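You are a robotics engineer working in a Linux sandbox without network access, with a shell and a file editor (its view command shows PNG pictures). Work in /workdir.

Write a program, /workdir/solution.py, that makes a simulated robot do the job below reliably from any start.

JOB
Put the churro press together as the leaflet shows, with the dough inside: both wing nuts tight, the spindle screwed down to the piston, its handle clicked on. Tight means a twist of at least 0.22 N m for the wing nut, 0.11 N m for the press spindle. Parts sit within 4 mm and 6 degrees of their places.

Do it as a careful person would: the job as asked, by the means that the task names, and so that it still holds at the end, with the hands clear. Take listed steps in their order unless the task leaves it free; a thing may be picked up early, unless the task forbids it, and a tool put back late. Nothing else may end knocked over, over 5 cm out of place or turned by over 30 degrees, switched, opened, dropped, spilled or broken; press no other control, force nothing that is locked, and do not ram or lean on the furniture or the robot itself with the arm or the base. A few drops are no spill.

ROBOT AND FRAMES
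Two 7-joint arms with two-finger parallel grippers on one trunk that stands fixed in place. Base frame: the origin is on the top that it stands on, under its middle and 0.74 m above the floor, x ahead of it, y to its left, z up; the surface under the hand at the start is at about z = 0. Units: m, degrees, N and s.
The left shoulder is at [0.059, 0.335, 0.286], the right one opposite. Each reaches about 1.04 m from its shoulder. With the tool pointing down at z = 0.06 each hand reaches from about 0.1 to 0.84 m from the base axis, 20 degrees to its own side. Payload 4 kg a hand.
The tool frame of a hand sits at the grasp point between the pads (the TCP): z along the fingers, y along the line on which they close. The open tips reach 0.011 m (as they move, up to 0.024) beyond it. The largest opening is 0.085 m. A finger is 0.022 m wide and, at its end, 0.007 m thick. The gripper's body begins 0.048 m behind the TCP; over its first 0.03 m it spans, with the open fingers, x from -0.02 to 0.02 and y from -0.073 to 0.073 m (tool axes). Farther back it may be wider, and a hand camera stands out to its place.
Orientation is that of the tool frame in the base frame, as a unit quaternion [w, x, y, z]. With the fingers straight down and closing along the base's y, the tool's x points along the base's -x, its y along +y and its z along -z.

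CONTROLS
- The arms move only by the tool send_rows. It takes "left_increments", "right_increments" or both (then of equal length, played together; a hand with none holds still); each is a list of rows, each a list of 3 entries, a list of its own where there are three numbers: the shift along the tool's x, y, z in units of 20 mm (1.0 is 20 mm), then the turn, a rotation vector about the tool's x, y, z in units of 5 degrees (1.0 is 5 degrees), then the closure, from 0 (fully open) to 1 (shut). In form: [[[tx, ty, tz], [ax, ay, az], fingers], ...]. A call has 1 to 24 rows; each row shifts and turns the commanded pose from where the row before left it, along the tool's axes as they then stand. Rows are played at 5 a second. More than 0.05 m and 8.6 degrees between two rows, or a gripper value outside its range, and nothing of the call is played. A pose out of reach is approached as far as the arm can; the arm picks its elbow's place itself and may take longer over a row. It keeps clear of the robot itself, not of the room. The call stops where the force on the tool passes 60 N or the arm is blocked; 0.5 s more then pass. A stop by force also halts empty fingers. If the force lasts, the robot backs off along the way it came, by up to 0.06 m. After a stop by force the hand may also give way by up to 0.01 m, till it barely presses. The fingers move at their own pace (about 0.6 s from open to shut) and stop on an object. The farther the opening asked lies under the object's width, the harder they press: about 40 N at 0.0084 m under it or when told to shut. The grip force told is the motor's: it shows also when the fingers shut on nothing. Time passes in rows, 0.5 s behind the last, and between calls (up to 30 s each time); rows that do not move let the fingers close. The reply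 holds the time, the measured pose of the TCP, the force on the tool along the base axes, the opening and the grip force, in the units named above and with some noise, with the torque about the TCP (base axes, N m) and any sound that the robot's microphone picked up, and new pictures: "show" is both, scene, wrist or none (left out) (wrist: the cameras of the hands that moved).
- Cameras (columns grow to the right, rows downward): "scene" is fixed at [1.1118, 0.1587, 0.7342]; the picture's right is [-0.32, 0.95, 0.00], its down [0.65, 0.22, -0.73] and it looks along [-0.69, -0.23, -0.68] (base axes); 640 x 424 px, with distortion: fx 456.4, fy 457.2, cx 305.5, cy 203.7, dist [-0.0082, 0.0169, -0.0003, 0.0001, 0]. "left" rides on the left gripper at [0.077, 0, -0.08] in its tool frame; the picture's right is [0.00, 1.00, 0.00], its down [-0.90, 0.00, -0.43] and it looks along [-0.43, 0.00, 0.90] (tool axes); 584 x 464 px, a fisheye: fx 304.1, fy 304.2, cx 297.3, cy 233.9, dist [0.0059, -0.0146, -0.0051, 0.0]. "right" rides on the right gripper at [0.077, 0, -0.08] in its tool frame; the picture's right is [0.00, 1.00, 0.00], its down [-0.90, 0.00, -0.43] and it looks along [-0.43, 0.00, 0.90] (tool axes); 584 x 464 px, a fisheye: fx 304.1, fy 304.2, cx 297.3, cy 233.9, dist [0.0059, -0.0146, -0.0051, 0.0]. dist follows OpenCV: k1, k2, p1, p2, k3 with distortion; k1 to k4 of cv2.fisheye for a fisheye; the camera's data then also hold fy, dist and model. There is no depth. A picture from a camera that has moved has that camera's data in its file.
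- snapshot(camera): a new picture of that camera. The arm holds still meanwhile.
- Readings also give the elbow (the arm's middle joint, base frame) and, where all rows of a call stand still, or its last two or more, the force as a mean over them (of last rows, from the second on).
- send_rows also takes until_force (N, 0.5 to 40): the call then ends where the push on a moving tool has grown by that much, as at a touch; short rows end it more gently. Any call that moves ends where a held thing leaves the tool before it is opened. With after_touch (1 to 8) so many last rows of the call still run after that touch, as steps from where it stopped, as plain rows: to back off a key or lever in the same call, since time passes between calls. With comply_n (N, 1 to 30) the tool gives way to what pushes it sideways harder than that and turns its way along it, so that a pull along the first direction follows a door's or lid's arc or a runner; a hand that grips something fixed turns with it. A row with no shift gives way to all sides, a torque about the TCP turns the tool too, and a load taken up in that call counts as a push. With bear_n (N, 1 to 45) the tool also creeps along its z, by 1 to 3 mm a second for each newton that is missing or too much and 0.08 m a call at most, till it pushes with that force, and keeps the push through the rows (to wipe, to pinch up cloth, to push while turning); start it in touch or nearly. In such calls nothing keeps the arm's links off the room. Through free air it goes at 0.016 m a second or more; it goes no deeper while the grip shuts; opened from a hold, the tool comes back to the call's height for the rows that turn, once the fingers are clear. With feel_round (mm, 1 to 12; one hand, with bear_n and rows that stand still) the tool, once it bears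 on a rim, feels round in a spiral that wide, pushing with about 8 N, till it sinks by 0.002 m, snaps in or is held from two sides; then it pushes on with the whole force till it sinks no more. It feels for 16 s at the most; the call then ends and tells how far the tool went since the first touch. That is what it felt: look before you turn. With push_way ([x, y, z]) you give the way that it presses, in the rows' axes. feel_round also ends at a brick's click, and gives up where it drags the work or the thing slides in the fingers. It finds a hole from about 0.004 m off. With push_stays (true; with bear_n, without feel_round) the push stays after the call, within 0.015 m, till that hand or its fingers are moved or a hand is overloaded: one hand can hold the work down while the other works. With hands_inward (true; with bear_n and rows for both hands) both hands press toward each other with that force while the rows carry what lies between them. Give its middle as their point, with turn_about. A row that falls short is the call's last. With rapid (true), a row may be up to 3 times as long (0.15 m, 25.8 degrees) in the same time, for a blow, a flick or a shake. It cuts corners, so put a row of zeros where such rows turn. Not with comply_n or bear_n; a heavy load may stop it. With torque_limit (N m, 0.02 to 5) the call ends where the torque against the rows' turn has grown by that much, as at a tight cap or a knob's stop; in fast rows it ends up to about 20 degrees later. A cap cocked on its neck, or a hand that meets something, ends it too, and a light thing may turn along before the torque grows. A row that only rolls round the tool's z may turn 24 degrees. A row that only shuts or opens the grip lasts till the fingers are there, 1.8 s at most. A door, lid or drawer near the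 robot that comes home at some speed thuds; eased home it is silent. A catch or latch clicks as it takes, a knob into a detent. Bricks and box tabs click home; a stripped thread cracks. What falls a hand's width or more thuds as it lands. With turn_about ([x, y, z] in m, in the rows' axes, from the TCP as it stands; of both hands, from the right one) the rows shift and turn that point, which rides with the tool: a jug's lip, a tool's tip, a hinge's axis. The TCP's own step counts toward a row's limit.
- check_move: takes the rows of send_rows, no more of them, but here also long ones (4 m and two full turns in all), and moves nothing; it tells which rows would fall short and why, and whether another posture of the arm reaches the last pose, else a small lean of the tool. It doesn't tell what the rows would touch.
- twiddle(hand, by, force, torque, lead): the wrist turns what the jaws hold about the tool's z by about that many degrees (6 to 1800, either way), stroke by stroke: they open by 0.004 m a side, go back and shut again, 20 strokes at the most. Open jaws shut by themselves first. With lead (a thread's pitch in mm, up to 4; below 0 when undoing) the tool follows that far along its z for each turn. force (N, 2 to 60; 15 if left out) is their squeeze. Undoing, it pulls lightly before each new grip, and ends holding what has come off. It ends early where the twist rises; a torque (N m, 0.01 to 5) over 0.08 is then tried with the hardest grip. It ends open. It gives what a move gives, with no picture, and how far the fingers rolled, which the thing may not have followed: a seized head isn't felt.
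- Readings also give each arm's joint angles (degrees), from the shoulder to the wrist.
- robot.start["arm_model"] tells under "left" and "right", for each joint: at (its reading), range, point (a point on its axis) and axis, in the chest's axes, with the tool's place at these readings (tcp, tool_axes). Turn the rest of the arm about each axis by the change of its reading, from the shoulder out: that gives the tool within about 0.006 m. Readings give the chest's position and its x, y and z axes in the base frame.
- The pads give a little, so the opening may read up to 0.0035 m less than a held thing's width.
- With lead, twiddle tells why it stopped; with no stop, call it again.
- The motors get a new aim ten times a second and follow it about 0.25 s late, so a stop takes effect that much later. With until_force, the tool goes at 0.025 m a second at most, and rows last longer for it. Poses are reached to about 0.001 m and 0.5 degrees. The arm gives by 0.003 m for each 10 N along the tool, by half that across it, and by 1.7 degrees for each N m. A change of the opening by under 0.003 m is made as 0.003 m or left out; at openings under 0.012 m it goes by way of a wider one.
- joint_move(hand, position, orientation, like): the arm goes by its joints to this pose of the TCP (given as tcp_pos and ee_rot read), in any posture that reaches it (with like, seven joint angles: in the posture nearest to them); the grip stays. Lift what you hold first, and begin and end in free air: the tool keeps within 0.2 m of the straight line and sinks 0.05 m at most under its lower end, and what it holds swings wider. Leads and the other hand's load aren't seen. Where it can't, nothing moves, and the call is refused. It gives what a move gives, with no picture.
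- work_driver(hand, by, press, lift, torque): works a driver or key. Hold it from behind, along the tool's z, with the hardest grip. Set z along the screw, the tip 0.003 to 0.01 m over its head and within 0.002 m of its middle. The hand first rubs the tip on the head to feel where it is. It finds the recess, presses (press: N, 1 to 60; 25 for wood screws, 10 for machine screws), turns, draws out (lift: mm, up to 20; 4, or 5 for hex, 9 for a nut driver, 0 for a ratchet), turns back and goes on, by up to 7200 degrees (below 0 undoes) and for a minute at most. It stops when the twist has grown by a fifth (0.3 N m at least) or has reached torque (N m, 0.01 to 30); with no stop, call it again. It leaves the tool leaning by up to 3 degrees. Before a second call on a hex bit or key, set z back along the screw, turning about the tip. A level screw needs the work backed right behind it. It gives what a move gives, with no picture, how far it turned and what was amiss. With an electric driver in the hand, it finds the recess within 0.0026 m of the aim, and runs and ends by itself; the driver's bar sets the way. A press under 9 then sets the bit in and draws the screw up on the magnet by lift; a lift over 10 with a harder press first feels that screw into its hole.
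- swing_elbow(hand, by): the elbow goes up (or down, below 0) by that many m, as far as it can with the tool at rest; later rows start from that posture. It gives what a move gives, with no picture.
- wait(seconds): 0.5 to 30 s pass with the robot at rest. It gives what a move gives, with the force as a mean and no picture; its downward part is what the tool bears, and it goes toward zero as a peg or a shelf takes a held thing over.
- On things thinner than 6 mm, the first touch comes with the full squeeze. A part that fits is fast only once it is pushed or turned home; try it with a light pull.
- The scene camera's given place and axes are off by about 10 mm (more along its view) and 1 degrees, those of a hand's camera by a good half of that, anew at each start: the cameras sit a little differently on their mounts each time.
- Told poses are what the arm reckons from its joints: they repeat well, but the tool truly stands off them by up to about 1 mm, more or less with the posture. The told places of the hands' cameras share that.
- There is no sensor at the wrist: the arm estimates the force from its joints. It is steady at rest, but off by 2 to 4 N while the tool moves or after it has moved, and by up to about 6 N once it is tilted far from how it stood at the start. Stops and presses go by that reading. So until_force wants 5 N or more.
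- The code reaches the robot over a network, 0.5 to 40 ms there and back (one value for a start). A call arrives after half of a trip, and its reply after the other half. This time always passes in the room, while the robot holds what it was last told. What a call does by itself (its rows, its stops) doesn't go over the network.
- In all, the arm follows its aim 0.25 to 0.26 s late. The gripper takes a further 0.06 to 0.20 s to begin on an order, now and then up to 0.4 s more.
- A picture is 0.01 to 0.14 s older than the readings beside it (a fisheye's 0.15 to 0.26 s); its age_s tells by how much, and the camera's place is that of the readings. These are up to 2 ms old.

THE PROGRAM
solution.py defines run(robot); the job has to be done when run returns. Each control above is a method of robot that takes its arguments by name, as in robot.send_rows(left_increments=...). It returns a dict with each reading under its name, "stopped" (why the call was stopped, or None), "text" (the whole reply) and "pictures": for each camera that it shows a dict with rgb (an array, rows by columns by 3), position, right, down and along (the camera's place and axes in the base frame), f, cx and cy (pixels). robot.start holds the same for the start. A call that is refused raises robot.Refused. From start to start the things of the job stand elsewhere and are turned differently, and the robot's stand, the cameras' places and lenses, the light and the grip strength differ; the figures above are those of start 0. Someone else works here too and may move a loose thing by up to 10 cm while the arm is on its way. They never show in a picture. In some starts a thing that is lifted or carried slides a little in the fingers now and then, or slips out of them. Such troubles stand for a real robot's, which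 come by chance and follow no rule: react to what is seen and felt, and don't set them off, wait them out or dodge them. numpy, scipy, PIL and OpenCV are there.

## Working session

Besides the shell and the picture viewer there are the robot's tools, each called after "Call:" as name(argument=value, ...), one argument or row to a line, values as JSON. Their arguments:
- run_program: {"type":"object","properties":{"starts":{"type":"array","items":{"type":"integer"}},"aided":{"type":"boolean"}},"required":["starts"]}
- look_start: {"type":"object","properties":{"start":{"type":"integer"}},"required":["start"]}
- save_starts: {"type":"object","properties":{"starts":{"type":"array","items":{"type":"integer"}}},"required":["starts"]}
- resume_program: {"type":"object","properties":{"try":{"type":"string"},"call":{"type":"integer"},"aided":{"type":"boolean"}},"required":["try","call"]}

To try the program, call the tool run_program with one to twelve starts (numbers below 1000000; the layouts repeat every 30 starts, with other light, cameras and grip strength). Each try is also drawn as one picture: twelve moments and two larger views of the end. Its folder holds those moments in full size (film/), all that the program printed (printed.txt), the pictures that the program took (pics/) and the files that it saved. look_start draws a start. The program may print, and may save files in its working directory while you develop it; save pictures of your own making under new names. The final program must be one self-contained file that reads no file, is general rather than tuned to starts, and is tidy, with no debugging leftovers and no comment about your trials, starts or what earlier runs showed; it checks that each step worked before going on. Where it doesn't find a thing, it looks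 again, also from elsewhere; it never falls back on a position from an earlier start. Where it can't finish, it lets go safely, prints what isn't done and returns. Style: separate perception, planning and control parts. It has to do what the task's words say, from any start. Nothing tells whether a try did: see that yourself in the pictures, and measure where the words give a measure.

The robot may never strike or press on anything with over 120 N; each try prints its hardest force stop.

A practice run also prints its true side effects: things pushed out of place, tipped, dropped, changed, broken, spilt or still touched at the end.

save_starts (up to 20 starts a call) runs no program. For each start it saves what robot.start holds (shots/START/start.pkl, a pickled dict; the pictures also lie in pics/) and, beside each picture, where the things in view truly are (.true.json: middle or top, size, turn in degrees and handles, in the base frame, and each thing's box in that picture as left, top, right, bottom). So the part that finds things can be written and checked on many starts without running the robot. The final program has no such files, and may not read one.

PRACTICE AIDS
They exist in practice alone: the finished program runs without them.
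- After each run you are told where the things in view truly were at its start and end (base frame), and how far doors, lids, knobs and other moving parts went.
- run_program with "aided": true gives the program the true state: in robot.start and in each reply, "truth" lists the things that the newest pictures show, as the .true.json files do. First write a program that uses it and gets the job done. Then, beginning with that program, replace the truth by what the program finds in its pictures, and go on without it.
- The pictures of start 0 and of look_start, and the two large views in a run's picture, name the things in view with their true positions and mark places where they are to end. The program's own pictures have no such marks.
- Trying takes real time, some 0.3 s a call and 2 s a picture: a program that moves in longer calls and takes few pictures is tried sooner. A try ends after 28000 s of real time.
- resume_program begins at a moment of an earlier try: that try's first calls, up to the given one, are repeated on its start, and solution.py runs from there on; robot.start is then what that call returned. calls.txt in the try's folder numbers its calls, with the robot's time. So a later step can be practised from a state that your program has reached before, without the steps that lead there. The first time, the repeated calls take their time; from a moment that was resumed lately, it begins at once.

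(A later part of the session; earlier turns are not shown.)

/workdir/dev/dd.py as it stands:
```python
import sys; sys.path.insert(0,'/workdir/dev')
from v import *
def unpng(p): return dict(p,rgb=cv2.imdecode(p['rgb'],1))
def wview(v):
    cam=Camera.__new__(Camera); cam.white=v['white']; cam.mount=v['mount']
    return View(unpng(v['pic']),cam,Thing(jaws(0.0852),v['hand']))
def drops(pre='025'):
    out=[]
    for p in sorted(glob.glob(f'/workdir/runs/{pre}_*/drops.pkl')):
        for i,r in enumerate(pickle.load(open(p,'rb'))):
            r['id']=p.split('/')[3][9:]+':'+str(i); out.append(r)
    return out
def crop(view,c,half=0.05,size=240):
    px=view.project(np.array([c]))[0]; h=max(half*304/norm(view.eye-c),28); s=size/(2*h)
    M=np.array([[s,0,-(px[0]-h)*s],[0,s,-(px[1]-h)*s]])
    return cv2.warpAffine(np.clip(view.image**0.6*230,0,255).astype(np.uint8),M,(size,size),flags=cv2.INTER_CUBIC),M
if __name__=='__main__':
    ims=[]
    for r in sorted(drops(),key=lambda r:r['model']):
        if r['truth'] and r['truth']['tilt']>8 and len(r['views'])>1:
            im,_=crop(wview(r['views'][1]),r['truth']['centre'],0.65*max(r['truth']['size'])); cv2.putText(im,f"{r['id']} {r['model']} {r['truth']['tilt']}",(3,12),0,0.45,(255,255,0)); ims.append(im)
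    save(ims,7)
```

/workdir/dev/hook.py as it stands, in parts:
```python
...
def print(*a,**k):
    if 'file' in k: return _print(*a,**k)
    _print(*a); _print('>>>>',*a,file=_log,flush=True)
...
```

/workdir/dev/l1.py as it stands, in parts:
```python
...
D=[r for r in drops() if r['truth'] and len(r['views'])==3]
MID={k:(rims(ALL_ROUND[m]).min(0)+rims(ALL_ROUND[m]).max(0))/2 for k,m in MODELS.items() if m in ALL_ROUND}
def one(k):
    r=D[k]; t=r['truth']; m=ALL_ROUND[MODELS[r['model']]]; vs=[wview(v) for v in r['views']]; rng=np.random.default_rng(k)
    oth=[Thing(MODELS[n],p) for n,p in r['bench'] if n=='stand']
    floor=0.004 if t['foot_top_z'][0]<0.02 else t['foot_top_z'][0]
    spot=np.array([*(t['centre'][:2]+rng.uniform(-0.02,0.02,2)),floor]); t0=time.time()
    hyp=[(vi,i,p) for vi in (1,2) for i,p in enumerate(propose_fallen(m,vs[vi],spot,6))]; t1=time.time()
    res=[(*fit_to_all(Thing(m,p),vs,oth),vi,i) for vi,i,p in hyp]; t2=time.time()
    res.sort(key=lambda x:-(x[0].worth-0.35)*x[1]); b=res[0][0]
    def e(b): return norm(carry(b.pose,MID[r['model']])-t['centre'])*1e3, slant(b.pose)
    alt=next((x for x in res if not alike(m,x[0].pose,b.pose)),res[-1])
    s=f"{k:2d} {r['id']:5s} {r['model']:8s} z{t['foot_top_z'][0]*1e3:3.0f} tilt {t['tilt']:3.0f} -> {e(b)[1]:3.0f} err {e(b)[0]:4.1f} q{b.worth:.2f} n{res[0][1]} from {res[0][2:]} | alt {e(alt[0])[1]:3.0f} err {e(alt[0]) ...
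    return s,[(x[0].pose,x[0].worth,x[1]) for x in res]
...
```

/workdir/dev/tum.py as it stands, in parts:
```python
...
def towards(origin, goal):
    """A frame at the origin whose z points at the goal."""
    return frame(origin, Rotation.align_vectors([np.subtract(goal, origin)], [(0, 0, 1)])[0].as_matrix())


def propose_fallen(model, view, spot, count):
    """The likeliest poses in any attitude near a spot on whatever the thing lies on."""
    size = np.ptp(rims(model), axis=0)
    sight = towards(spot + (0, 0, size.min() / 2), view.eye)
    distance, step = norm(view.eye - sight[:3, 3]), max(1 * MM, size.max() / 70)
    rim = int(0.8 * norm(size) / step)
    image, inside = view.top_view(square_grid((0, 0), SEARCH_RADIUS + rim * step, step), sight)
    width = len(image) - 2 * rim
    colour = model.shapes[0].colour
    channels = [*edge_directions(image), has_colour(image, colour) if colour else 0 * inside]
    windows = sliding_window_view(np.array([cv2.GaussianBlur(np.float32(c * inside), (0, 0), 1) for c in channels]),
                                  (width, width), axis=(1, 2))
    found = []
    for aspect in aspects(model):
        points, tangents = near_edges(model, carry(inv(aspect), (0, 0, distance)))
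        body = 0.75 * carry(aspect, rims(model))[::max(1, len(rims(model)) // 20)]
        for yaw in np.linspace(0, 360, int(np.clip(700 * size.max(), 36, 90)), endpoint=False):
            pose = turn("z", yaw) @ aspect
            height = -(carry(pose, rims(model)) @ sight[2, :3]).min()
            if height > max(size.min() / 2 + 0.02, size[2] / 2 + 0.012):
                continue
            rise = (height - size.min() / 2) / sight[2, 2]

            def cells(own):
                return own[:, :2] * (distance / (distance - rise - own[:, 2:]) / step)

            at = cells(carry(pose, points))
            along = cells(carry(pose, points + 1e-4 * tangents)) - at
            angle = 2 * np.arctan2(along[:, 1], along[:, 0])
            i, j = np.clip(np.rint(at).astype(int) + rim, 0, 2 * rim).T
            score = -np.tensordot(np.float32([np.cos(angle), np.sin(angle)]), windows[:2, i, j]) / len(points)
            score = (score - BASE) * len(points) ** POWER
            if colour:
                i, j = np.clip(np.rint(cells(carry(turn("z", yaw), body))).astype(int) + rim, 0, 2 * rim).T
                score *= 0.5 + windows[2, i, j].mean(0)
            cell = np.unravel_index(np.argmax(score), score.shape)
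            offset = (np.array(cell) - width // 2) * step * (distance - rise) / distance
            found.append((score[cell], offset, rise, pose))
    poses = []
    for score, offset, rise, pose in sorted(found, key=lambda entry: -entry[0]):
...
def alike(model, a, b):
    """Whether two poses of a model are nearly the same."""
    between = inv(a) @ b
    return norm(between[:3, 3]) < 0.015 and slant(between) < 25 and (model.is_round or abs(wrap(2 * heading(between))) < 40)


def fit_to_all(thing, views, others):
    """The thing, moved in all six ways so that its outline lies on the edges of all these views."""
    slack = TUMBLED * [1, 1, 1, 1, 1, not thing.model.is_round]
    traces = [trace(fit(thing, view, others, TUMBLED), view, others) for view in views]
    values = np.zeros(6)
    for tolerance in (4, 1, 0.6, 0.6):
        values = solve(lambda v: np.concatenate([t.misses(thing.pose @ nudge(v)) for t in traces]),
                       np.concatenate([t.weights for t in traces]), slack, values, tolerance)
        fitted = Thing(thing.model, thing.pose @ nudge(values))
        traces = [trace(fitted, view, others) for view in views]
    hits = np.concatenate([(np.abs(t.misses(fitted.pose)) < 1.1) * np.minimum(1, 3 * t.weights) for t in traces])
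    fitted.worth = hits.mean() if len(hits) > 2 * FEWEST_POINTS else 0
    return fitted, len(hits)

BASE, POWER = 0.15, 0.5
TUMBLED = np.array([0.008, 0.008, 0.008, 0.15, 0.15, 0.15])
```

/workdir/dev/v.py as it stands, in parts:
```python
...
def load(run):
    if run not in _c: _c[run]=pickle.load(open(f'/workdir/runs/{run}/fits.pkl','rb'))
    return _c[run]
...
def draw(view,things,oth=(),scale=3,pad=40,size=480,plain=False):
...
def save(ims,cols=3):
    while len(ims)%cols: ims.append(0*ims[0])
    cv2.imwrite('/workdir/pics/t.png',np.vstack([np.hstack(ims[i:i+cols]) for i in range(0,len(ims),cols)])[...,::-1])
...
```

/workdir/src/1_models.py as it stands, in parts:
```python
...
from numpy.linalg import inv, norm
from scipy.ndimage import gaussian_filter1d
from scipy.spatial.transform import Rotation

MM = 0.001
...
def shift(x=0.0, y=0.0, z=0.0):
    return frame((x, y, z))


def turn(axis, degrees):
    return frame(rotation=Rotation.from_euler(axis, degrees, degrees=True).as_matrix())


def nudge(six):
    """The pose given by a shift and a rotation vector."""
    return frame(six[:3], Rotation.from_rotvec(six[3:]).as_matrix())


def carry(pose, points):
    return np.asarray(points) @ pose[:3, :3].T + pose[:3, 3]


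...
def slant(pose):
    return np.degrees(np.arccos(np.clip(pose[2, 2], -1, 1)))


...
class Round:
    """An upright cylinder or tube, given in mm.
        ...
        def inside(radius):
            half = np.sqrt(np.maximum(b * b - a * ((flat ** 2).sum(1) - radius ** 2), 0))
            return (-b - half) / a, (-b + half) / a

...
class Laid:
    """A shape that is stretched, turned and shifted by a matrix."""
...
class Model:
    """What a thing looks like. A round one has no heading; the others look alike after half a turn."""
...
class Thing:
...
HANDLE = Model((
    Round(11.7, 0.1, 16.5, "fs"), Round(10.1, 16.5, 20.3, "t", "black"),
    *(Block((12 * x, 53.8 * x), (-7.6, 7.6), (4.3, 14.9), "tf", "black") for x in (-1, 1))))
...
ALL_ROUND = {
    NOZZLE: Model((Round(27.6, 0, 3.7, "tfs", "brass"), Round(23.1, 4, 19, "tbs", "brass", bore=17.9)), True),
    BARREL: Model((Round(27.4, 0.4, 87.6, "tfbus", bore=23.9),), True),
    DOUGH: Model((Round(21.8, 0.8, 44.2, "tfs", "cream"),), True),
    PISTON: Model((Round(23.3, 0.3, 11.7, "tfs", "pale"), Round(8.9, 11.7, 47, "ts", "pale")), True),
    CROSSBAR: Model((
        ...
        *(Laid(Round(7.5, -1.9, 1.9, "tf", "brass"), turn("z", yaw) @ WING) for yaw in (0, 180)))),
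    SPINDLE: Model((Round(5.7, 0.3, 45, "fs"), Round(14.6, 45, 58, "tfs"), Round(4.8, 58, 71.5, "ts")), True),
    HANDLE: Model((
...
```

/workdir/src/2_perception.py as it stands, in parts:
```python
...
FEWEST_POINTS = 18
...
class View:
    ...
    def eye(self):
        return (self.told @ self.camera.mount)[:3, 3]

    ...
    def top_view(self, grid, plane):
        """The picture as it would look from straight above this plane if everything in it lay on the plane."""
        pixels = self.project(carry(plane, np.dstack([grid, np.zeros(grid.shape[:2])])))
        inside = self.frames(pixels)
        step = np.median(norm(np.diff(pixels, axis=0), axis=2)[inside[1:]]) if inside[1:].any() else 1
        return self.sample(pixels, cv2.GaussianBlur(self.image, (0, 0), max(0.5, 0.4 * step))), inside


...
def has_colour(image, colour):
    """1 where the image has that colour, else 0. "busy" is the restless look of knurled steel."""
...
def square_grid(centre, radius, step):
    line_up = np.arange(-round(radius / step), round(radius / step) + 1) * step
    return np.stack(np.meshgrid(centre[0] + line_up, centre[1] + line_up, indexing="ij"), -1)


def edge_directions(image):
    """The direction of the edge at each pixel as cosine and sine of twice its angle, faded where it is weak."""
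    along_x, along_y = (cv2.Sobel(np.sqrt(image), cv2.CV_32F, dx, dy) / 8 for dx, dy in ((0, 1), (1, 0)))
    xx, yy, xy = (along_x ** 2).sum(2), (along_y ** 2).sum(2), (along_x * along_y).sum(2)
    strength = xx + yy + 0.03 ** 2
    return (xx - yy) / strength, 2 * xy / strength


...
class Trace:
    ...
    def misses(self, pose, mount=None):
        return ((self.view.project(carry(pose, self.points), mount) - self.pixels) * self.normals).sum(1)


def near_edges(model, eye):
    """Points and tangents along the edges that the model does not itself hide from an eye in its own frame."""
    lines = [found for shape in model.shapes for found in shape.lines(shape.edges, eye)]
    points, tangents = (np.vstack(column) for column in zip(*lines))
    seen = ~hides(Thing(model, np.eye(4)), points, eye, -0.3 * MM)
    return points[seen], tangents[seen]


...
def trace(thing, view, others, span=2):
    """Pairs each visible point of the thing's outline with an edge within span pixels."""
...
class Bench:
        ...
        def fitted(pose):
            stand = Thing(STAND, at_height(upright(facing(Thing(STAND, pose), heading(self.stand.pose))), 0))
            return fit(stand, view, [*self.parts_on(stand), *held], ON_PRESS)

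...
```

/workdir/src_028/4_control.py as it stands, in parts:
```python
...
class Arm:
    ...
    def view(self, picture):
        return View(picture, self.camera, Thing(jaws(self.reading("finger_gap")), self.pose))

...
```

View /workdir/pics/t.png

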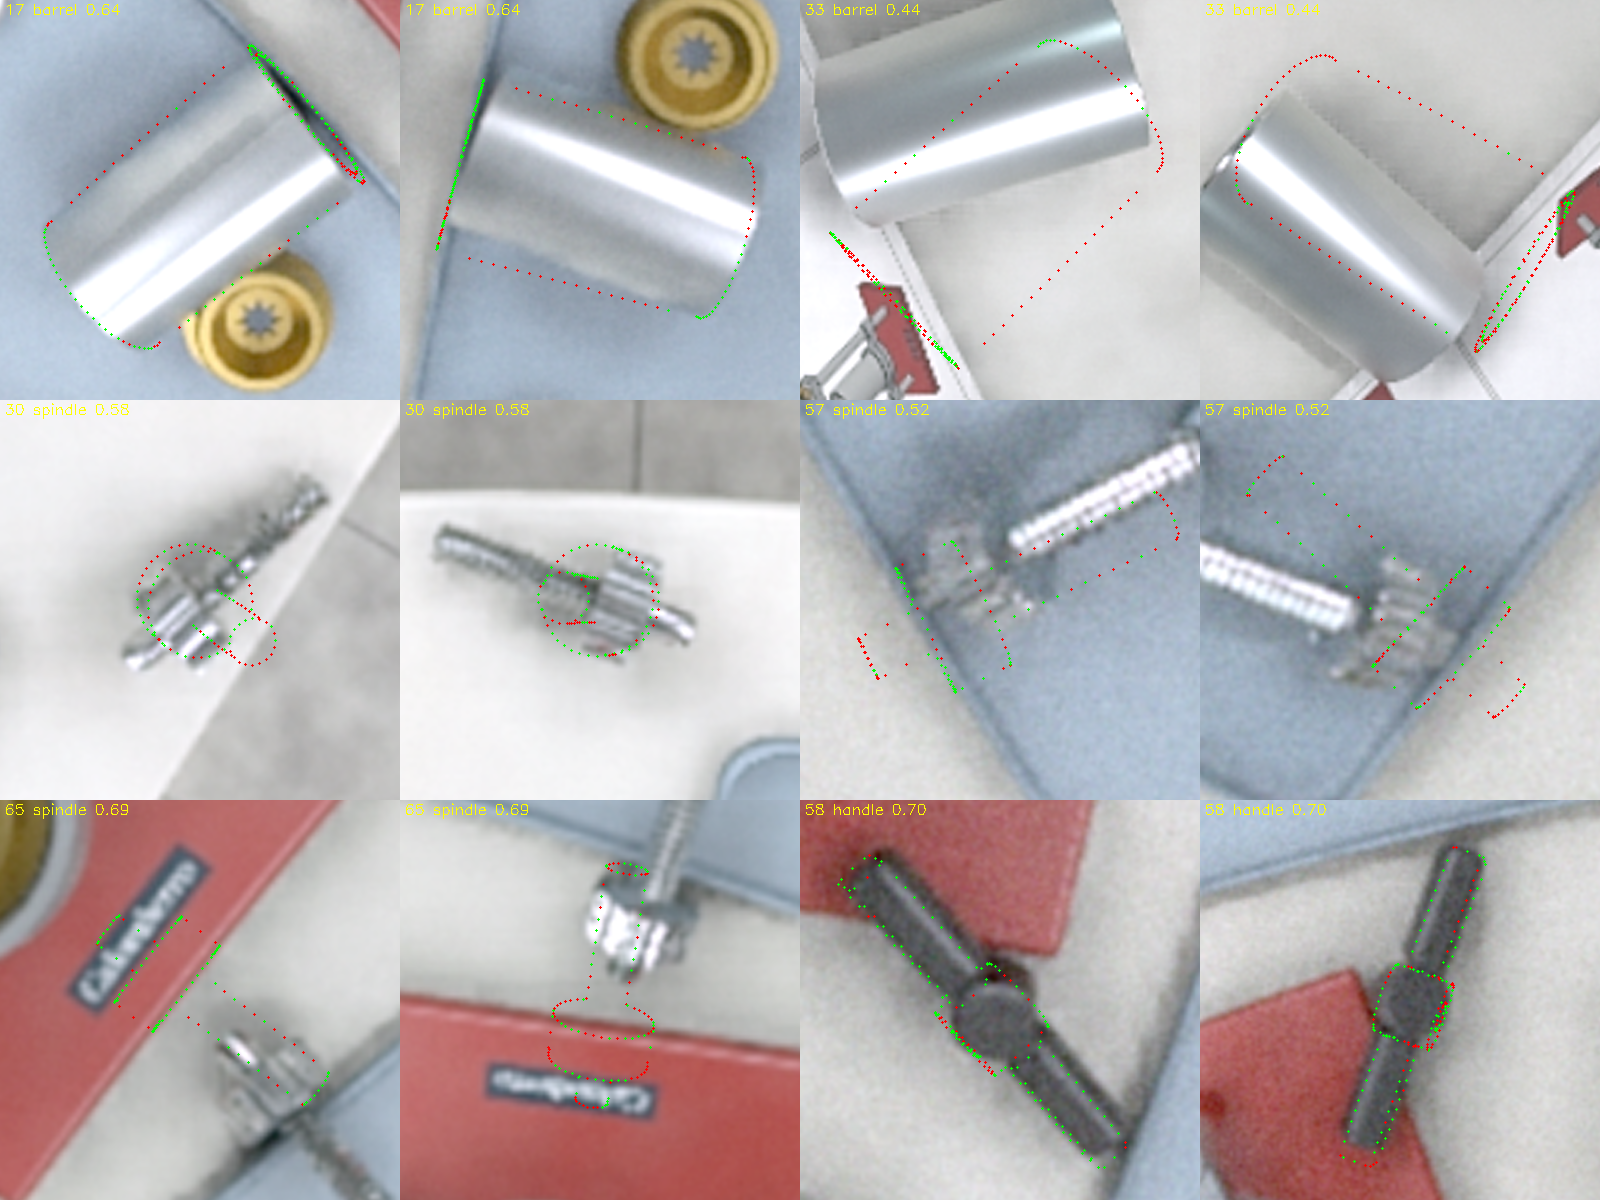

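```bash
cd /workdir/dev && python - <<'EOF'
s=open('tum.py').read()
s=s.replace('''def propose_fallen(''','''def lengths(points, eye):
    """How much of an outline (mm) each of its points stands for; lines that an eye sees close together count once."""
    rays = (points - eye) / norm(points - eye, axis=1, keepdims=True)
    gaps = (2 - 2 * rays @ rays.T) * (norm(points - eye, axis=1, keepdims=True) / SIG) ** 2
    return 2.5 * SIG / MM / np.exp(-gaps / 2).sum(1)


def propose_fallen(''')
s=s.replace('''        points, tangents = near_edges(model, carry(inv(aspect), (0, 0, distance)))
''','''        eye = carry(inv(aspect), (0, 0, distance))
        points, tangents = near_edges(model, eye)
        weights = lengths(points, eye)
''')
s=s.replace('''np.float32([np.cos(angle), np.sin(angle)]), windows[:2, i, j]) / len(points)
            score = (score - BASE) * len(points) ** POWER''','''np.float32(weights * [np.cos(angle), np.sin(angle)]), windows[:2, i, j]) / weights.sum()
            score = (score - BASE) * weights.sum() ** POWER''')
s=s.replace('''    fitted.worth = hits.mean() if len(hits) > 2 * FEWEST_POINTS else 0
    return fitted, len(hits)
''','''    weights = np.concatenate([lengths(carry(fitted.pose, t.points), t.view.eye) for t in traces])
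    fitted.worth = np.average(hits, weights=weights) if len(hits) > 2 * FEWEST_POINTS else 0
    return fitted, round(weights.sum() / len(views))
''')
s+="SIG=2.2*MM\n"
open('tum.py','w').write(s)
p='/workdir/src/1_models.py'; s=open(p).read()
s=s.replace('Model((Round(5.7, 0.3, 45, "fs"), Round(14.6','Model((Round(5.7, 0.3, 45, "fs", "busy"), Round(14.6')
open(p,'w').write(s)
EOF
export OMP_NUM_THREADS=1 OPENBLAS_NUM_THREADS=1 && time timeout 570 python l1.py barrel spindle handle crossbar piston
```

```text
 1 1:1   barrel   z 67 tilt   0 -> 179 err  1.2 q0.81 n350 from (1, 1) | alt   1 err  1.2 q0.80 n355 | 1+2s
10 20:1  barrel   z 67 tilt   0 -> 176 err  2.8 q0.67 n323 from (2, 1) | alt   4 err  2.3 q0.64 n322 | 1+2s
17 24:1  barrel   z -1 tilt  90 ->  97 err  8.6 q0.56 n289 from (1, 2) | alt 104 err 14.8 q0.51 n256 | 1+1s
33 28:1  barrel   z -6 tilt  90 ->  92 err 19.3 q0.48 n268 from (1, 2) | alt  77 err 21.0 q0.38 n254 | 1+1s
42 29:1  barrel   z 57 tilt  21 ->  21 err  1.0 q0.90 n362 from (1, 0) | alt 159 err  1.0 q0.90 n361 | 1+1s
51 3:1   barrel   z  2 tilt 167 -> 167 err  1.9 q0.85 n371 from (1, 0) | alt  13 err  1.9 q0.84 n371 | 1+2s
60 8:1   barrel   z  4 tilt   0 ->   0 err  0.8 q0.83 n375 from (1, 1) | alt 180 err  0.8 q0.83 n375 | 1+1s
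 4 1:4   crossbar z  4 tilt   0 ->   7 err  1.8 q0.89 n435 from (1, 1) | alt 173 err  1.3 q0.84 n386 | 2+2s
13 20:4  crossbar z  4 tilt  13 ->  13 err  1.4 q0.93 n438 from (1, 0) | alt 167 err  1.5 q0.92 n390 | 2+2s
20 24:4  crossbar z  0 tilt 172 -> 169 err  1.3 q0.85 n396 from (2, 5) | alt   8 err  1.8 q0.76 n420 | 2+2s
27 26:4  crossbar z  9 tilt  87 ->  99 err  2.4 q0.88 n276 from (1, 0) | alt  81 err  3.0 q0.85 n274 | 2+1s
36 28:4  crossbar z  4 tilt   0 ->   1 err  2.3 q0.99 n440 from (2, 0) | alt 179 err  2.5 q0.99 n392 | 2+2s
45 29:4  crossbar z  4 tilt   6 ->  10 err  0.8 q0.93 n418 from (1, 0) | alt 169 err  0.6 q0.91 n369 | 2+2s
54 3:4   crossbar z  0 tilt  90 -> 100 err  1.6 q0.85 n277 from (1, 0) | alt  95 err  2.5 q0.76 n305 | 2+2s
 8 1:8   handle   z  4 tilt   0 -> 103 err  6.3 q0.75 n318 from (2, 1) | alt  77 err  5.9 q0.72 n317 | 4+2s
31 26:8  handle   z205 tilt   5 ->   6 err  1.6 q0.67 n281 from (1, 0) | alt  91 err  1.6 q0.61 n308 | 4+2s
40 28:8  handle   z  4 tilt   0 ->  88 err  3.8 q0.87 n287 from (2, 1) | alt  92 err  3.9 q0.87 n286 | 4+2s
49 29:8  handle   z  4 tilt   5 ->  76 err  3.5 q0.86 n341 from (2, 0) | alt 105 err  2.9 q0.85 n347 | 4+2s
58 3:8   handle   z -1 tilt  16 -> 114 err  2.7 q0.85 n360 from (2, 1) | alt  66 err  3.0 q0.86 n351 | 4+2s
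66 8:7   handle   z  4 tilt   0 ->   1 err  0.7 q0.76 n294 from (2, 0) | alt 100 err  4.0 q0.70 n328 | 4+2s
 3 1:3   piston   z  4 tilt   0 ->   2 err  1.4 q0.91 n200 from (1, 0) | alt 173 err 34.3 q0.99 n148 | 1+1s
12 20:3  piston   z-13 tilt 112 -> 112 err  1.5 q0.86 n205 from (2, 0) | alt 137 err 12.9 q0.48 n209 | 1+1s
19 24:3  piston   z -3 tilt  29 ->  28 err  1.9 q0.89 n215 from (2, 0) | alt 157 err 33.9 q0.88 n164 | 1+1s
26 26:3  piston   z  4 tilt   0 ->   1 err  1.2 q0.85 n196 from (1, 0) | alt  33 err  9.1 q0.49 n211 | 1+1s
35 28:3  piston   z-22 tilt 112 -> 112 err  1.7 q0.79 n208 from (2, 0) | alt  68 err 35.3 q0.49 n207 | 1+1s
44 29:3  piston   z 56 tilt  22 ->  34 err  9.1 q0.46 n207 from (2, 2) | alt 164 err 29.4 q0.48 n170 | 1+1s
53 3:3   piston   z  4 tilt   0 ->   1 err  1.4 q0.88 n195 from (1, 0) | alt  30 err  7.9 q0.56 n215 | 1+1s
62 8:3   piston   z  4 tilt   0 ->   1 err  0.5 q0.83 n197 from (2, 0) | alt 171 err 33.6 q0.82 n150 | 1+1s
 7 1:7   spindle  z 73 tilt  26 ->  26 err  7.6 q0.52 n153 from (2, 0) | alt 164 err  3.2 q0.48 n147 | 1+1s
15 20:6  spindle  z  4 tilt   0 ->   6 err  3.4 q0.74 n131 from (2, 4) | alt  26 err 10.4 q0.60 n135 | 1+1s
23 24:7  spindle  z 12 tilt   9 ->  25 err  7.6 q0.79 n132 from (2, 0) | alt  10 err  4.2 q0.72 n129 | 1+1s
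30 26:7  spindle  z-10 tilt  78 ->  77 err  0.6 q0.79 n189 from (1, 0) | alt  47 err  6.9 q0.56 n197 | 1+1s
39 28:7  spindle  z  9 tilt  22 ->  21 err  2.4 q0.81 n134 from (1, 5) | alt  16 err  9.0 q0.68 n123 | 1+1s
48 29:7  spindle  z 70 tilt  24 ->  31 err 16.1 q0.60 n141 from (1, 1) | alt  13 err 10.8 q0.59 n119 | 1+1s
57 3:7   spindle  z -3 tilt 105 -> 101 err  4.6 q0.67 n195 from (1, 0) | alt  71 err  9.3 q0.63 n188 | 1+1s
65 8:6   spindle  z -5 tilt  99 -> 102 err  0.3 q0.78 n193 from (1, 0) | alt  90 err 44.0 q0.67 n153 | 1+1s
real	0m56.818s
user	1m49.718s
sys	0m0.404s
```

```bash
cd /workdir/dev && cat > l3.py <<'EOF'
from l1 import *
ims=[]
for k in map(int,sys.argv[1:]):
    r=D[k]; t=r['truth']; m=ALL_ROUND[MODELS[r['model']]]; vs=[wview(v) for v in r['views']]
    print({a:t[a] for a in t if a not in('box',)})
    best=None
    for yaw in range(0,360,10):
        p=shift(*t['centre'])@turn('z',yaw)@turn('x',t['tilt'])@shift(*-MID[r['model']])
        f,n=fit_to_all(Thing(m,p),vs,[])
        if best is None or f.worth>best[0].worth: best=(f,n,yaw)
    f=best[0]; print(best[1:],f.worth,slant(f.pose),(carry(f.pose,MID[r['model']])-t['centre'])*1e3)
    for v in vs: ims.append(draw(v,[f],size=400,pad=30))
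    v=vs[1]; sight=towards(np.array(t['centre']),v.eye); image,inside=v.top_view(square_grid((0,0),0.07,1.26e-3),sight); c,s=edge_directions(image)
    hsv=np.dstack([(np.degrees(np.arctan2(s,c))%360/2),255+0*c,255*np.hypot(c,s)]).astype('u1'); ims.append(cv2.resize(cv2.cvtColor(hsv,cv2.COLOR_HSV2RGB),(400,400),interpolation=cv2.INTER_NEAREST))
save(ims,4)
EOF
python l3.py 17 33 57
```

```text
{'name': 'press barrel', 'centre': [0.355, -0.139, 0.031], 'size': [0.055, 0.055, 0.088], 'yaw': 129.0, 'tilt': 90, 'foot_top_z': [-0.001, 0.063]}
(268, 310) 0.8590039944042825 90.91686935518155 [-0.09614708  0.0179397   1.05446116]
{'name': 'press barrel', 'centre': [0.372, 0.173, 0.028], 'size': [0.055, 0.055, 0.088], 'yaw': 49.0, 'tilt': 90, 'foot_top_z': [-0.006, 0.061]}
(271, 50) 0.8940785192992465 90.49396329402748 [-1.31119029 -0.34579126 -0.78855275]
{'name': 'press spindle', 'centre': [0.415, 0.358, 0.024], 'size': [0.03, 0.03, 0.072], 'yaw': 86.0, 'tilt': 105, 'foot_top_z': [-0.003, 0.052]}
(194, 270) 0.7284446388159123 105.45380604272927 [-0.4568951  -0.3544331  -3.23533529]
```

View /workdir/pics/t.png

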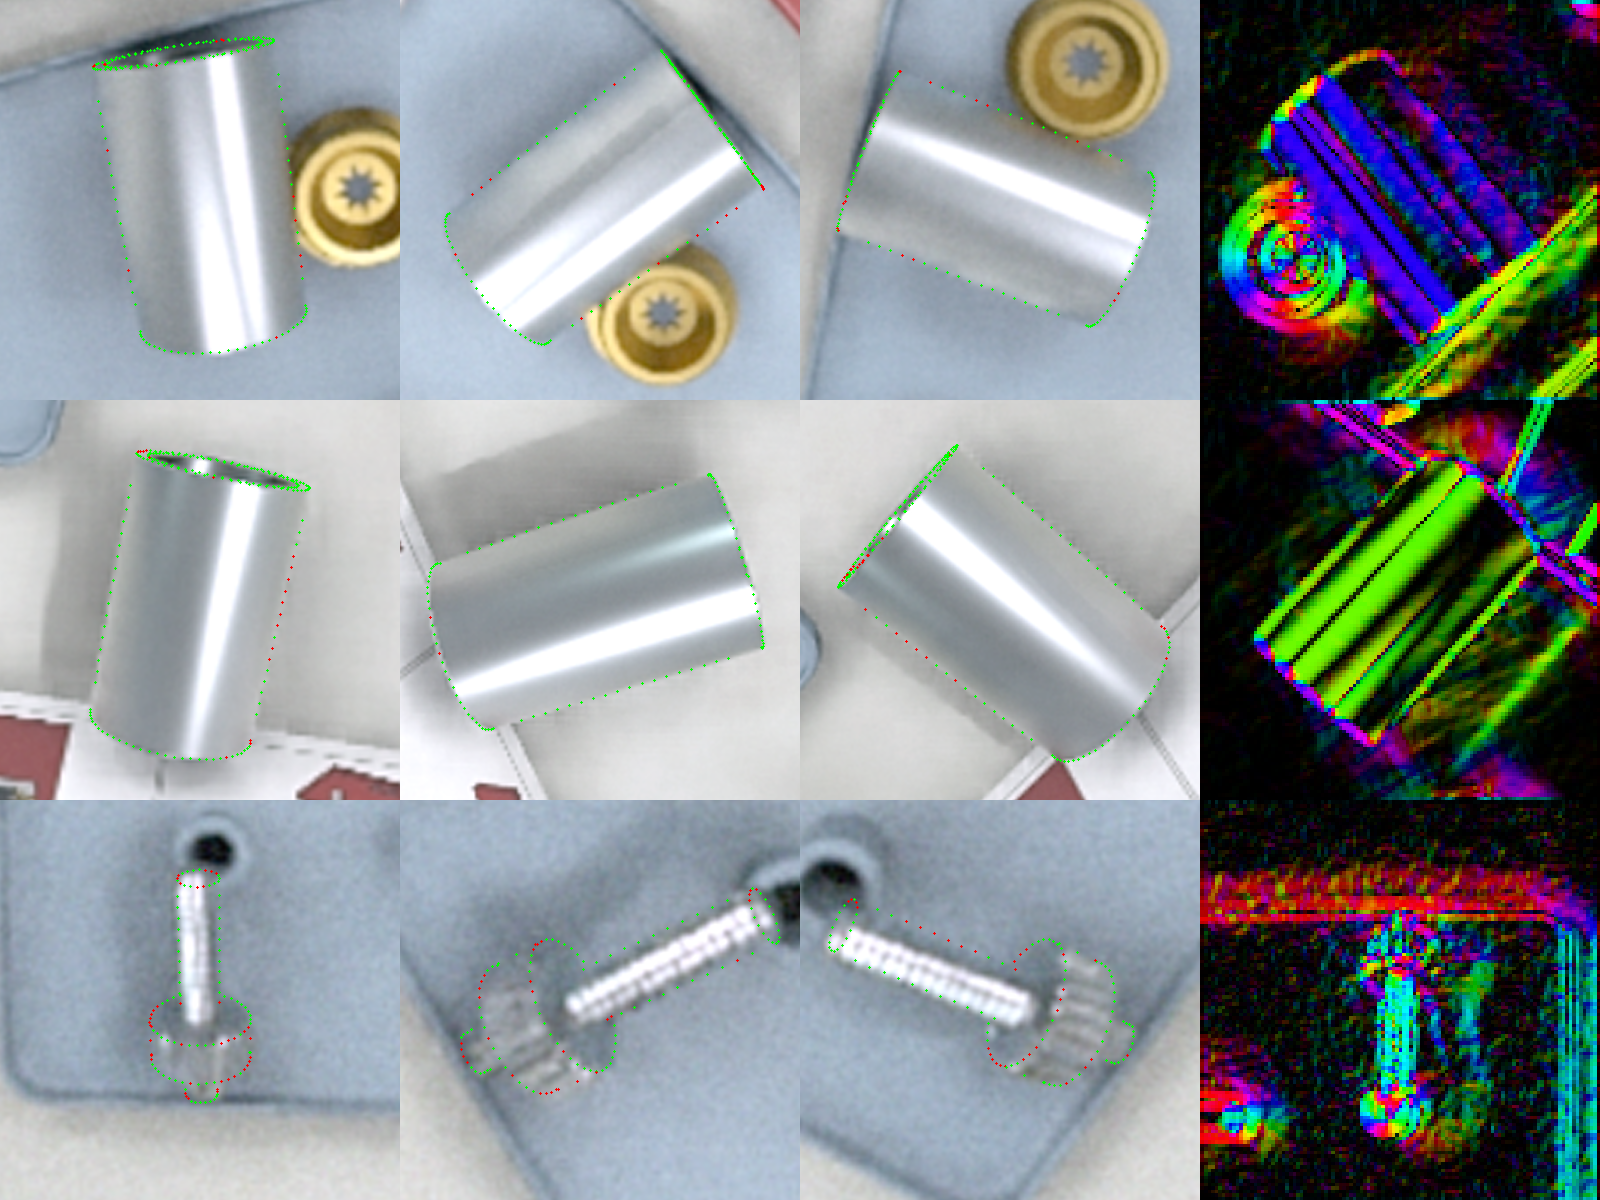

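```bash
cd /workdir/dev && python - <<'EOF'
s=open('tum.py').read()
s=s.replace('''    channels = [*edge_directions(image), has_colour(image, colour) if colour else 0 * inside]
    windows = sliding_window_view(np.array([cv2.GaussianBlur(np.float32(c * inside), (0, 0), 1) for c in channels]),
                                  (width, width), axis=(1, 2))
''','''    edges = np.float32(edge_directions(image)) * inside
    edges = gaussian_filter(edges, (0, 1, 1)) - 0.7 * gaussian_filter(edges, (0, 3, 3))
    paint = has_colour(image, colour) * inside if colour else np.zeros(inside.shape, np.float32)
    windows = sliding_window_view(np.array([*edges, paint]), (width, width), axis=(1, 2))
''')
s=s.replace("norm(between[:3, 3]) < 0.015 and slant(between) < 25","norm(between[:3, 3]) < 0.008 and slant(between) < 20")
s=s.replace("BASE, POWER = 0.15, 0.5","BASE, POWER = 0.05, 0.5")
s="from scipy.ndimage import gaussian_filter\n"+s
s+='''

def merit(entry):
    return (entry[0].worth - 0.35) * entry[1]

def polish(entry, views, others):
    for _ in range(2):
        thing = entry[0]
        starts = [thing.pose @ nudge(sign * 0.12 * np.eye(6)[axis]) for axis in (3, 4) for sign in (-1, 1)]
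        entry = max(entry, *(fit_to_all(Thing(thing.model, pose), views, others) for pose in starts), key=merit)
    return entry
'''
open('tum.py','w').write(s)
s=open('l1.py').read()
s=s.replace("for vi in (1,2) for i,p in enumerate(propose_fallen(m,vs[vi],spot,6))]","for vi in (0,1,2) for i,p in enumerate(propose_fallen(m,vs[vi],spot,8))]")
s=s.replace("    res.sort(key=lambda x:-(x[0].worth-0.35)*x[1]); b=res[0][0]\n","""    res.sort(key=lambda x:-merit(x)); top=[]
    for x in res:
        if len(top)<3 and not any(alike(m,x[0].pose,y[0].pose) for y in top): top.append(x)
    res=sorted([(*polish(x[:2],vs,oth),*x[2:]) for x in top],key=lambda x:-merit(x)); b=res[0][0]; t2=time.time()
""")
open('l1.py','w').write(s)
EOF
export OMP_NUM_THREADS=1 OPENBLAS_NUM_THREADS=1 && time timeout 570 python l1.py
```

```text
 1 1:1   barrel   z 67 tilt   0 -> 179 err  0.9 q0.83 n364 from (1, 1) | alt   1 err  1.2 q0.80 n355 | 2+6s
10 20:1  barrel   z 67 tilt   0 ->   1 err  2.0 q0.75 n376 from (0, 0) | alt 178 err  2.1 q0.74 n366 | 2+6s
17 24:1  barrel   z -1 tilt  90 ->  91 err  1.1 q0.86 n268 from (1, 5) | alt  89 err  1.1 q0.84 n268 | 2+5s
33 28:1  barrel   z -6 tilt  90 ->  90 err  1.6 q0.90 n271 from (1, 0) | alt  89 err  1.6 q0.89 n271 | 2+5s
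42 29:1  barrel   z 57 tilt  21 ->  21 err  1.0 q0.90 n362 from (1, 0) | alt 159 err  1.0 q0.90 n361 | 2+6s
51 3:1   barrel   z  2 tilt 167 ->  13 err  2.0 q0.85 n371 from (0, 3) | alt 167 err  1.9 q0.85 n371 | 2+6s
60 8:1   barrel   z  4 tilt   0 ->   0 err  0.8 q0.83 n375 from (1, 1) | alt 180 err  0.8 q0.83 n375 | 2+6s
 4 1:4   crossbar z  4 tilt   0 ->   7 err  1.8 q0.89 n435 from (1, 5) | alt 175 err  1.6 q0.84 n384 | 4+6s
13 20:4  crossbar z  4 tilt  13 ->  13 err  1.4 q0.93 n439 from (0, 0) | alt 167 err  1.5 q0.92 n390 | 3+7s
20 24:4  crossbar z  0 tilt 172 -> 171 err  2.0 q0.90 n371 from (1, 4) | alt   9 err  1.7 q0.76 n420 | 3+6s
27 26:4  crossbar z  9 tilt  87 ->  99 err  2.5 q0.88 n277 from (1, 0) | alt  81 err  3.1 q0.86 n274 | 3+5s
36 28:4  crossbar z  4 tilt   0 ->   1 err  2.3 q0.99 n440 from (0, 5) | alt 179 err  2.5 q0.99 n392 | 3+8s
45 29:4  crossbar z  4 tilt   6 ->  10 err  0.9 q0.94 n418 from (1, 6) | alt 170 err  0.8 q0.92 n370 | 3+5s
54 3:4   crossbar z  0 tilt  90 ->  89 err  2.4 q0.88 n287 from (0, 4) | alt  81 err  2.4 q0.85 n270 | 3+5s
 2 1:2   dough    z -5 tilt  90 ->  90 err  1.0 q0.90 n183 from (2, 1) | alt  90 err  1.2 q0.89 n182 | 1+4s
11 20:2  dough    z  0 tilt  90 ->  90 err  1.0 q0.88 n181 from (0, 1) | alt  90 err  1.0 q0.88 n181 | 1+4s
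18 24:2  dough    z  4 tilt   0 ->   1 err  1.8 q0.97 n187 from (0, 6) | alt 180 err  1.7 q0.95 n188 | 1+4s
25 26:2  dough    z -3 tilt  90 ->  88 err  1.5 q0.94 n174 from (1, 0) | alt  92 err  1.4 q0.94 n174 | 1+4s
34 28:2  dough    z  4 tilt   0 ->   1 err  3.0 q0.97 n181 from (1, 1) | alt 179 err  3.0 q0.97 n181 | 1+4s
43 29:2  dough    z  0 tilt 180 ->   1 err  3.0 q0.98 n181 from (0, 0) | alt 179 err  3.1 q0.98 n181 | 1+4s
52 3:2   dough    z -7 tilt  90 ->  91 err  2.5 q0.95 n185 from (2, 1) | alt  89 err  2.6 q0.94 n184 | 1+4s
61 8:2   dough    z  4 tilt   0 ->   5 err  2.8 q0.72 n177 from (1, 0) | alt 171 err  4.3 q0.68 n197 | 1+4s
 8 1:8   handle   z  4 tilt   0 ->  78 err  2.6 q0.77 n318 from (2, 0) | alt 102 err  3.8 q0.76 n315 | 5+6s
31 26:8  handle   z205 tilt   5 ->   9 err  1.8 q0.72 n311 from (1, 0) | alt 172 err  1.8 q0.69 n332 | 5+9s
40 28:8  handle   z  4 tilt   0 ->   8 err  3.5 q0.83 n310 from (2, 5) | alt  88 err  3.9 q0.86 n288 | 5+6s
49 29:8  handle   z  4 tilt   5 ->  76 err  3.3 q0.88 n341 from (2, 1) | alt 104 err  3.1 q0.86 n345 | 5+6s
58 3:8   handle   z -1 tilt  16 -> 114 err  2.5 q0.85 n361 from (2, 2) | alt  66 err  3.0 q0.86 n351 | 5+6s
66 8:7   handle   z  4 tilt   0 ->   7 err  2.1 q0.82 n316 from (2, 0) | alt  76 err  1.9 q0.78 n340 | 6+7s
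 0 1:0   nozzle   z 63 tilt   0 ->   3 err  0.8 q0.86 n286 from (2, 0) | alt 172 err 12.2 q0.78 n149 | 1+5s
 9 20:0  nozzle   z 63 tilt   0 ->   3 err  1.2 q0.80 n301 from (1, 0) | alt  10 err  3.0 q0.73 n269 | 1+5s
16 24:0  nozzle   z  4 tilt   0 ->   0 err  1.2 q0.93 n322 from (0, 0) | alt  20 err  2.4 q0.70 n324 | 1+5s
24 26:0  nozzle   z 63 tilt   0 ->   1 err  1.7 q0.82 n316 from (0, 2) | alt   9 err  2.5 q0.76 n308 | 1+5s
32 28:0  nozzle   z -7 tilt 150 -> 149 err  1.5 q0.96 n177 from (0, 4) | alt 171 err  5.6 q0.83 n170 | 1+4s
41 29:0  nozzle   z  4 tilt   0 ->   1 err  1.4 q0.92 n327 from (0, 0) | alt   1 err  1.4 q0.90 n327 | 1+5s
50 3:0   nozzle   z 63 tilt   0 ->   1 err  2.4 q0.76 n322 from (1, 1) | alt   1 err  2.4 q0.73 n322 | 1+5s
59 8:0   nozzle   z 63 tilt   0 ->   1 err  2.6 q0.69 n320 from (1, 0) | alt  28 err  5.9 q0.62 n308 | 1+5s
 5 1:5   nut      z -1 tilt 128 -> 133 err  1.3 q0.79 n124 from (0, 0) | alt  44 err  7.6 q0.61 n122 | 8+4s
 6 1:6   nut      z199 tilt   0 ->   1 err  1.4 q0.74 n117 from (1, 1) | alt 172 err  7.2 q0.64 n114 | 7+6s
14 20:5  nut      z -1 tilt 128 -> 132 err  2.1 q0.79 n120 from (1, 0) | alt  82 err  6.8 q0.71 n108 | 7+4s
21 24:5  nut      z199 tilt   0 ->   2 err  0.6 q0.73 n116 from (1, 7) | alt 157 err  6.4 q0.52 n110 | 7+6s
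22 24:6  nut      z -6 tilt  90 ->  89 err  0.5 q0.84 n103 from (1, 1) | alt  89 err  2.2 q0.64 n105 | 7+4s
28 26:5  nut      z  0 tilt   0 ->   7 err  1.2 q0.88 n106 from (0, 1) | alt 164 err  5.7 q0.79 n106 | 7+4s
29 26:6  nut      z199 tilt   0 ->   1 err  1.1 q0.77 n115 from (1, 0) | alt 173 err  8.1 q0.68 n114 | 7+6s
37 28:5  nut      z  4 tilt   0 ->   5 err  3.0 q0.92 n106 from (2, 6) | alt 172 err  9.1 q0.85 n100 | 8+4s
38 28:6  nut      z  9 tilt  90 ->  93 err  2.3 q0.84 n72 from (2, 5) | alt 128 err 13.4 q0.62 n73 | 7+3s
46 29:5  nut      z  4 tilt   0 ->   1 err  1.5 q0.87 n105 from (1, 2) | alt 166 err  6.6 q0.79 n104 | 7+4s
47 29:6  nut      z -1 tilt 128 -> 130 err  1.7 q0.79 n116 from (2, 0) | alt  75 err  3.1 q0.65 n115 | 7+4s
55 3:5   nut      z  4 tilt   0 ->   4 err  5.6 q0.75 n106 from (0, 0) | alt 165 err  8.8 q0.69 n99 | 7+4s
56 3:6   nut      z -2 tilt  90 ->  91 err  1.5 q0.89 n102 from (1, 0) | alt   7 err 49.9 q0.84 n102 | 7+4s
63 8:4   nut      z 15 tilt   0 ->  12 err  2.7 q0.82 n111 from (0, 2) | alt  18 err  3.1 q0.82 n106 | 7+4s
64 8:5   nut      z  4 tilt   0 ->   1 err  1.0 q0.84 n109 from (0, 6) | alt 174 err  7.9 q0.71 n104 | 7+5s
 3 1:3   piston   z  4 tilt   0 ->   2 err  1.4 q0.91 n200 from (1, 0) | alt 174 err 34.6 q0.97 n148 | 1+4s
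12 20:3  piston   z-13 tilt 112 -> 110 err  1.2 q0.86 n206 from (2, 0) | alt 123 err  9.9 q0.62 n216 | 1+4s
19 24:3  piston   z -3 tilt  29 ->  28 err  1.9 q0.89 n215 from (2, 0) | alt   9 err  5.1 q0.76 n199 | 1+4s
26 26:3  piston   z  4 tilt   0 ->   1 err  1.2 q0.85 n196 from (0, 0) | alt 176 err 34.7 q0.89 n152 | 1+4s
35 28:3  piston   z-22 tilt 112 -> 112 err  1.7 q0.80 n208 from (2, 0) | alt 119 err  6.7 q0.67 n208 | 1+4s
44 29:3  piston   z 56 tilt  22 ->  23 err  2.5 q0.57 n199 from (2, 2) | alt  25 err  9.0 q0.55 n215 | 1+4s
53 3:3   piston   z  4 tilt   0 ->   1 err  1.4 q0.88 n196 from (1, 0) | alt 175 err 36.2 q0.96 n149 | 1+4s
62 8:3   piston   z  4 tilt   0 ->   1 err  0.5 q0.84 n197 from (0, 0) | alt 174 err 35.3 q0.87 n151 | 1+4s
 7 1:7   spindle  z 73 tilt  26 ->  20 err  1.8 q0.61 n148 from (1, 6) | alt  14 err  9.2 q0.57 n132 | 1+4s
15 20:6  spindle  z  4 tilt   0 ->   5 err  3.5 q0.75 n141 from (2, 0) | alt   6 err  4.3 q0.76 n131 | 1+4s
23 24:7  spindle  z 12 tilt   9 ->  27 err  8.4 q0.79 n133 from (0, 4) | alt   8 err  4.2 q0.70 n131 | 1+4s
30 26:7  spindle  z-10 tilt  78 ->  79 err  0.3 q0.79 n189 from (1, 0) | alt  98 err  0.6 q0.68 n189 | 1+4s
39 28:7  spindle  z  9 tilt  22 ->  21 err  2.4 q0.83 n134 from (1, 2) | alt  12 err 14.3 q0.74 n119 | 1+4s
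48 29:7  spindle  z 70 tilt  24 ->  22 err  1.6 q0.65 n155 from (0, 6) | alt  17 err 10.5 q0.65 n119 | 1+4s
57 3:7   spindle  z -3 tilt 105 -> 106 err  3.2 q0.75 n193 from (1, 6) | alt  44 err  1.2 q0.66 n197 | 1+4s
65 8:6   spindle  z -5 tilt  99 -> 101 err  0.4 q0.79 n193 from (1, 3) | alt  83 err  1.4 q0.68 n193 | 1+4s
real	4m32.680s
user	8m56.673s
sys	0m1.343s
```

```bash
cd /workdir/dev && cat > l4.py <<'EOF'
from l1 import *
# handle: seeds all round its long axis, different models and merits
def arm(a,b,x0,x1): return [Laid(Round(a,x0,x1,"ts","black"),turn("z",yaw)@shift(z=10*MM)@turn("y",90)@np.diag([b/a,1,1,1])) for yaw in (0,180)]
M={'block':ALL_ROUND[HANDLE],
 'ell':Model((Round(11.8,0.2,18.5,"tfus","black",bore=5),*arm(8.2,6.4,12,54.5))),
 'ell2':Model((Round(11.8,0.2,17,"fus","black",bore=5),Round(10.4,16.5,20,"t"),*arm(8.2,6.4,12,54.5))),
 }
def merits(f,vs,oth):
    ts=[trace(f,v,oth) for v in vs]; L=np.concatenate([lengths(carry(f.pose,t.points),t.view.eye) for t in ts])/len(vs)
    ms=np.concatenate([t.misses(f.pose) for t in ts]); w=np.concatenate([t.weights for t in ts])
    return [L@((abs(ms)<1.1)*np.minimum(1,3*w)-.35),L@(np.exp(-ms**2/1.6)*w-.3),L@(np.exp(-ms**2/1.6)*w-.4)]
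def job(a):
    name,k=a; m=M[name]; r=D[k]; t=r['truth']; vs=[wview(v) for v in r['views']]; res=[]
    p0=pickle.load(open('l1.pkl','rb'))[k][0][0]@shift(z=0.01)
    for roll in range(0,360,20):
        f,n=fit_to_all(Thing(m,p0@turn('x',roll)@shift(z=-0.01)),vs,[]); res.append((slant(f.pose),f.worth,*merits(f,vs,[])))
    res=np.array(res); s=f"{name:6s}{k:3d} t{t['tilt']:3d} "
    for c in (2,3,4):
        s+=' |'
        for lo,hi in ((0,35),(55,125),(145,181)):
            x=res[(res[:,0]>=lo)&(res[:,0]<hi)]
            if len(x): b=x[x[:,c].argmax()]; s+=f' {b[0]:3.0f}:{b[c]:3.0f}'
    return s
if __name__=='__main__':
    with Pool(2) as p:
        for s in p.imap(job,[(n,k) for n in M for k in range(len(D)) if D[k]['model']=='handle']): print(s)
EOF
export OMP_NUM_THREADS=1 OPENBLAS_NUM_THREADS=1 && time python l4.py
```

```text
block   8 t  0  |   2:115 103:138 178:109 |   2: 84 103: 84 178: 79 |   2: 56 103: 52 178: 50
block  31 t  5  |   9:114  91: 67 171:109 |   9: 80 121: 37 171: 72 |   9: 48 121: 13 171: 39
block  40 t  0  |  10:156  76:146 171:147 |  10:106  76: 94 171:101 |  10: 75  76: 61 171: 68
block  49 t  5  |   7:151  76:180 170:159 |   5: 98  76:123 170: 96 |   5: 69  76: 88 175: 65
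block  58 t 16  |  23:170 114:181 156:168 |  23:114  65:124 156:109 |  23: 81  65: 89 156: 74
block  66 t  0  |   7:150  75:146 173:139 |   8: 98  75: 94 172: 92 |   8: 66  75: 60 172: 58
ell     8 t  0  |   4:119  86:104 179:113 |   1: 91  86: 64 179: 85 |   1: 63  86: 39 179: 55
ell    31 t  5  |   7: 76 111: 58 173: 56 |   7: 46 111: 27 173: 32 |   7: 20 111:  4 173:  4
ell    40 t  0  |   2:144  73:113 179:137 |   1:107 112: 88 179:102 |   1: 79 112: 63 179: 72
ell    49 t  5  |   7:152  61:129 173:150 |   7:114  61: 91 174:111 |   7: 87  61: 64 174: 82
ell    58 t 16  |  15:148 104:114 166:137 |  15: 93  90: 72 166: 89 |  15: 65  90: 47 166: 59
ell    66 t  0  |   1:147  78:116 178:137 |   1:100  69: 80 179: 94 |   1: 72  69: 55 179: 64
ell2    8 t  0  |   2:133  85:108 179:105 |   2: 94  85: 65 172: 77 |   2: 67  85: 40 172: 49
ell2   31 t  5  |   6: 70 113: 54 172: 48 |   6: 39 113: 36 172: 23 |   6: 14 113: 13 172: -4
ell2   40 t  0  |   2:146  77:118 179:128 |   3:105  76: 90 179: 91 |   2: 79  76: 65 179: 63
ell2   49 t  5  |   7:146  69:128 172:142 |   7:107  69: 91 174:103 |   7: 80  69: 66 174: 74
ell2   58 t 16  |  20:140  81:122 166:132 |  20: 87  83: 75 166: 85 |  20: 60  83: 51 166: 56
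ell2   66 t  0  |   2:139  64:112 178:129 |   2: 97  74: 84 178: 85 |   2: 70  74: 59 178: 57
real	0m19.736s
user	0m36.931s
sys	0m0.289s
```

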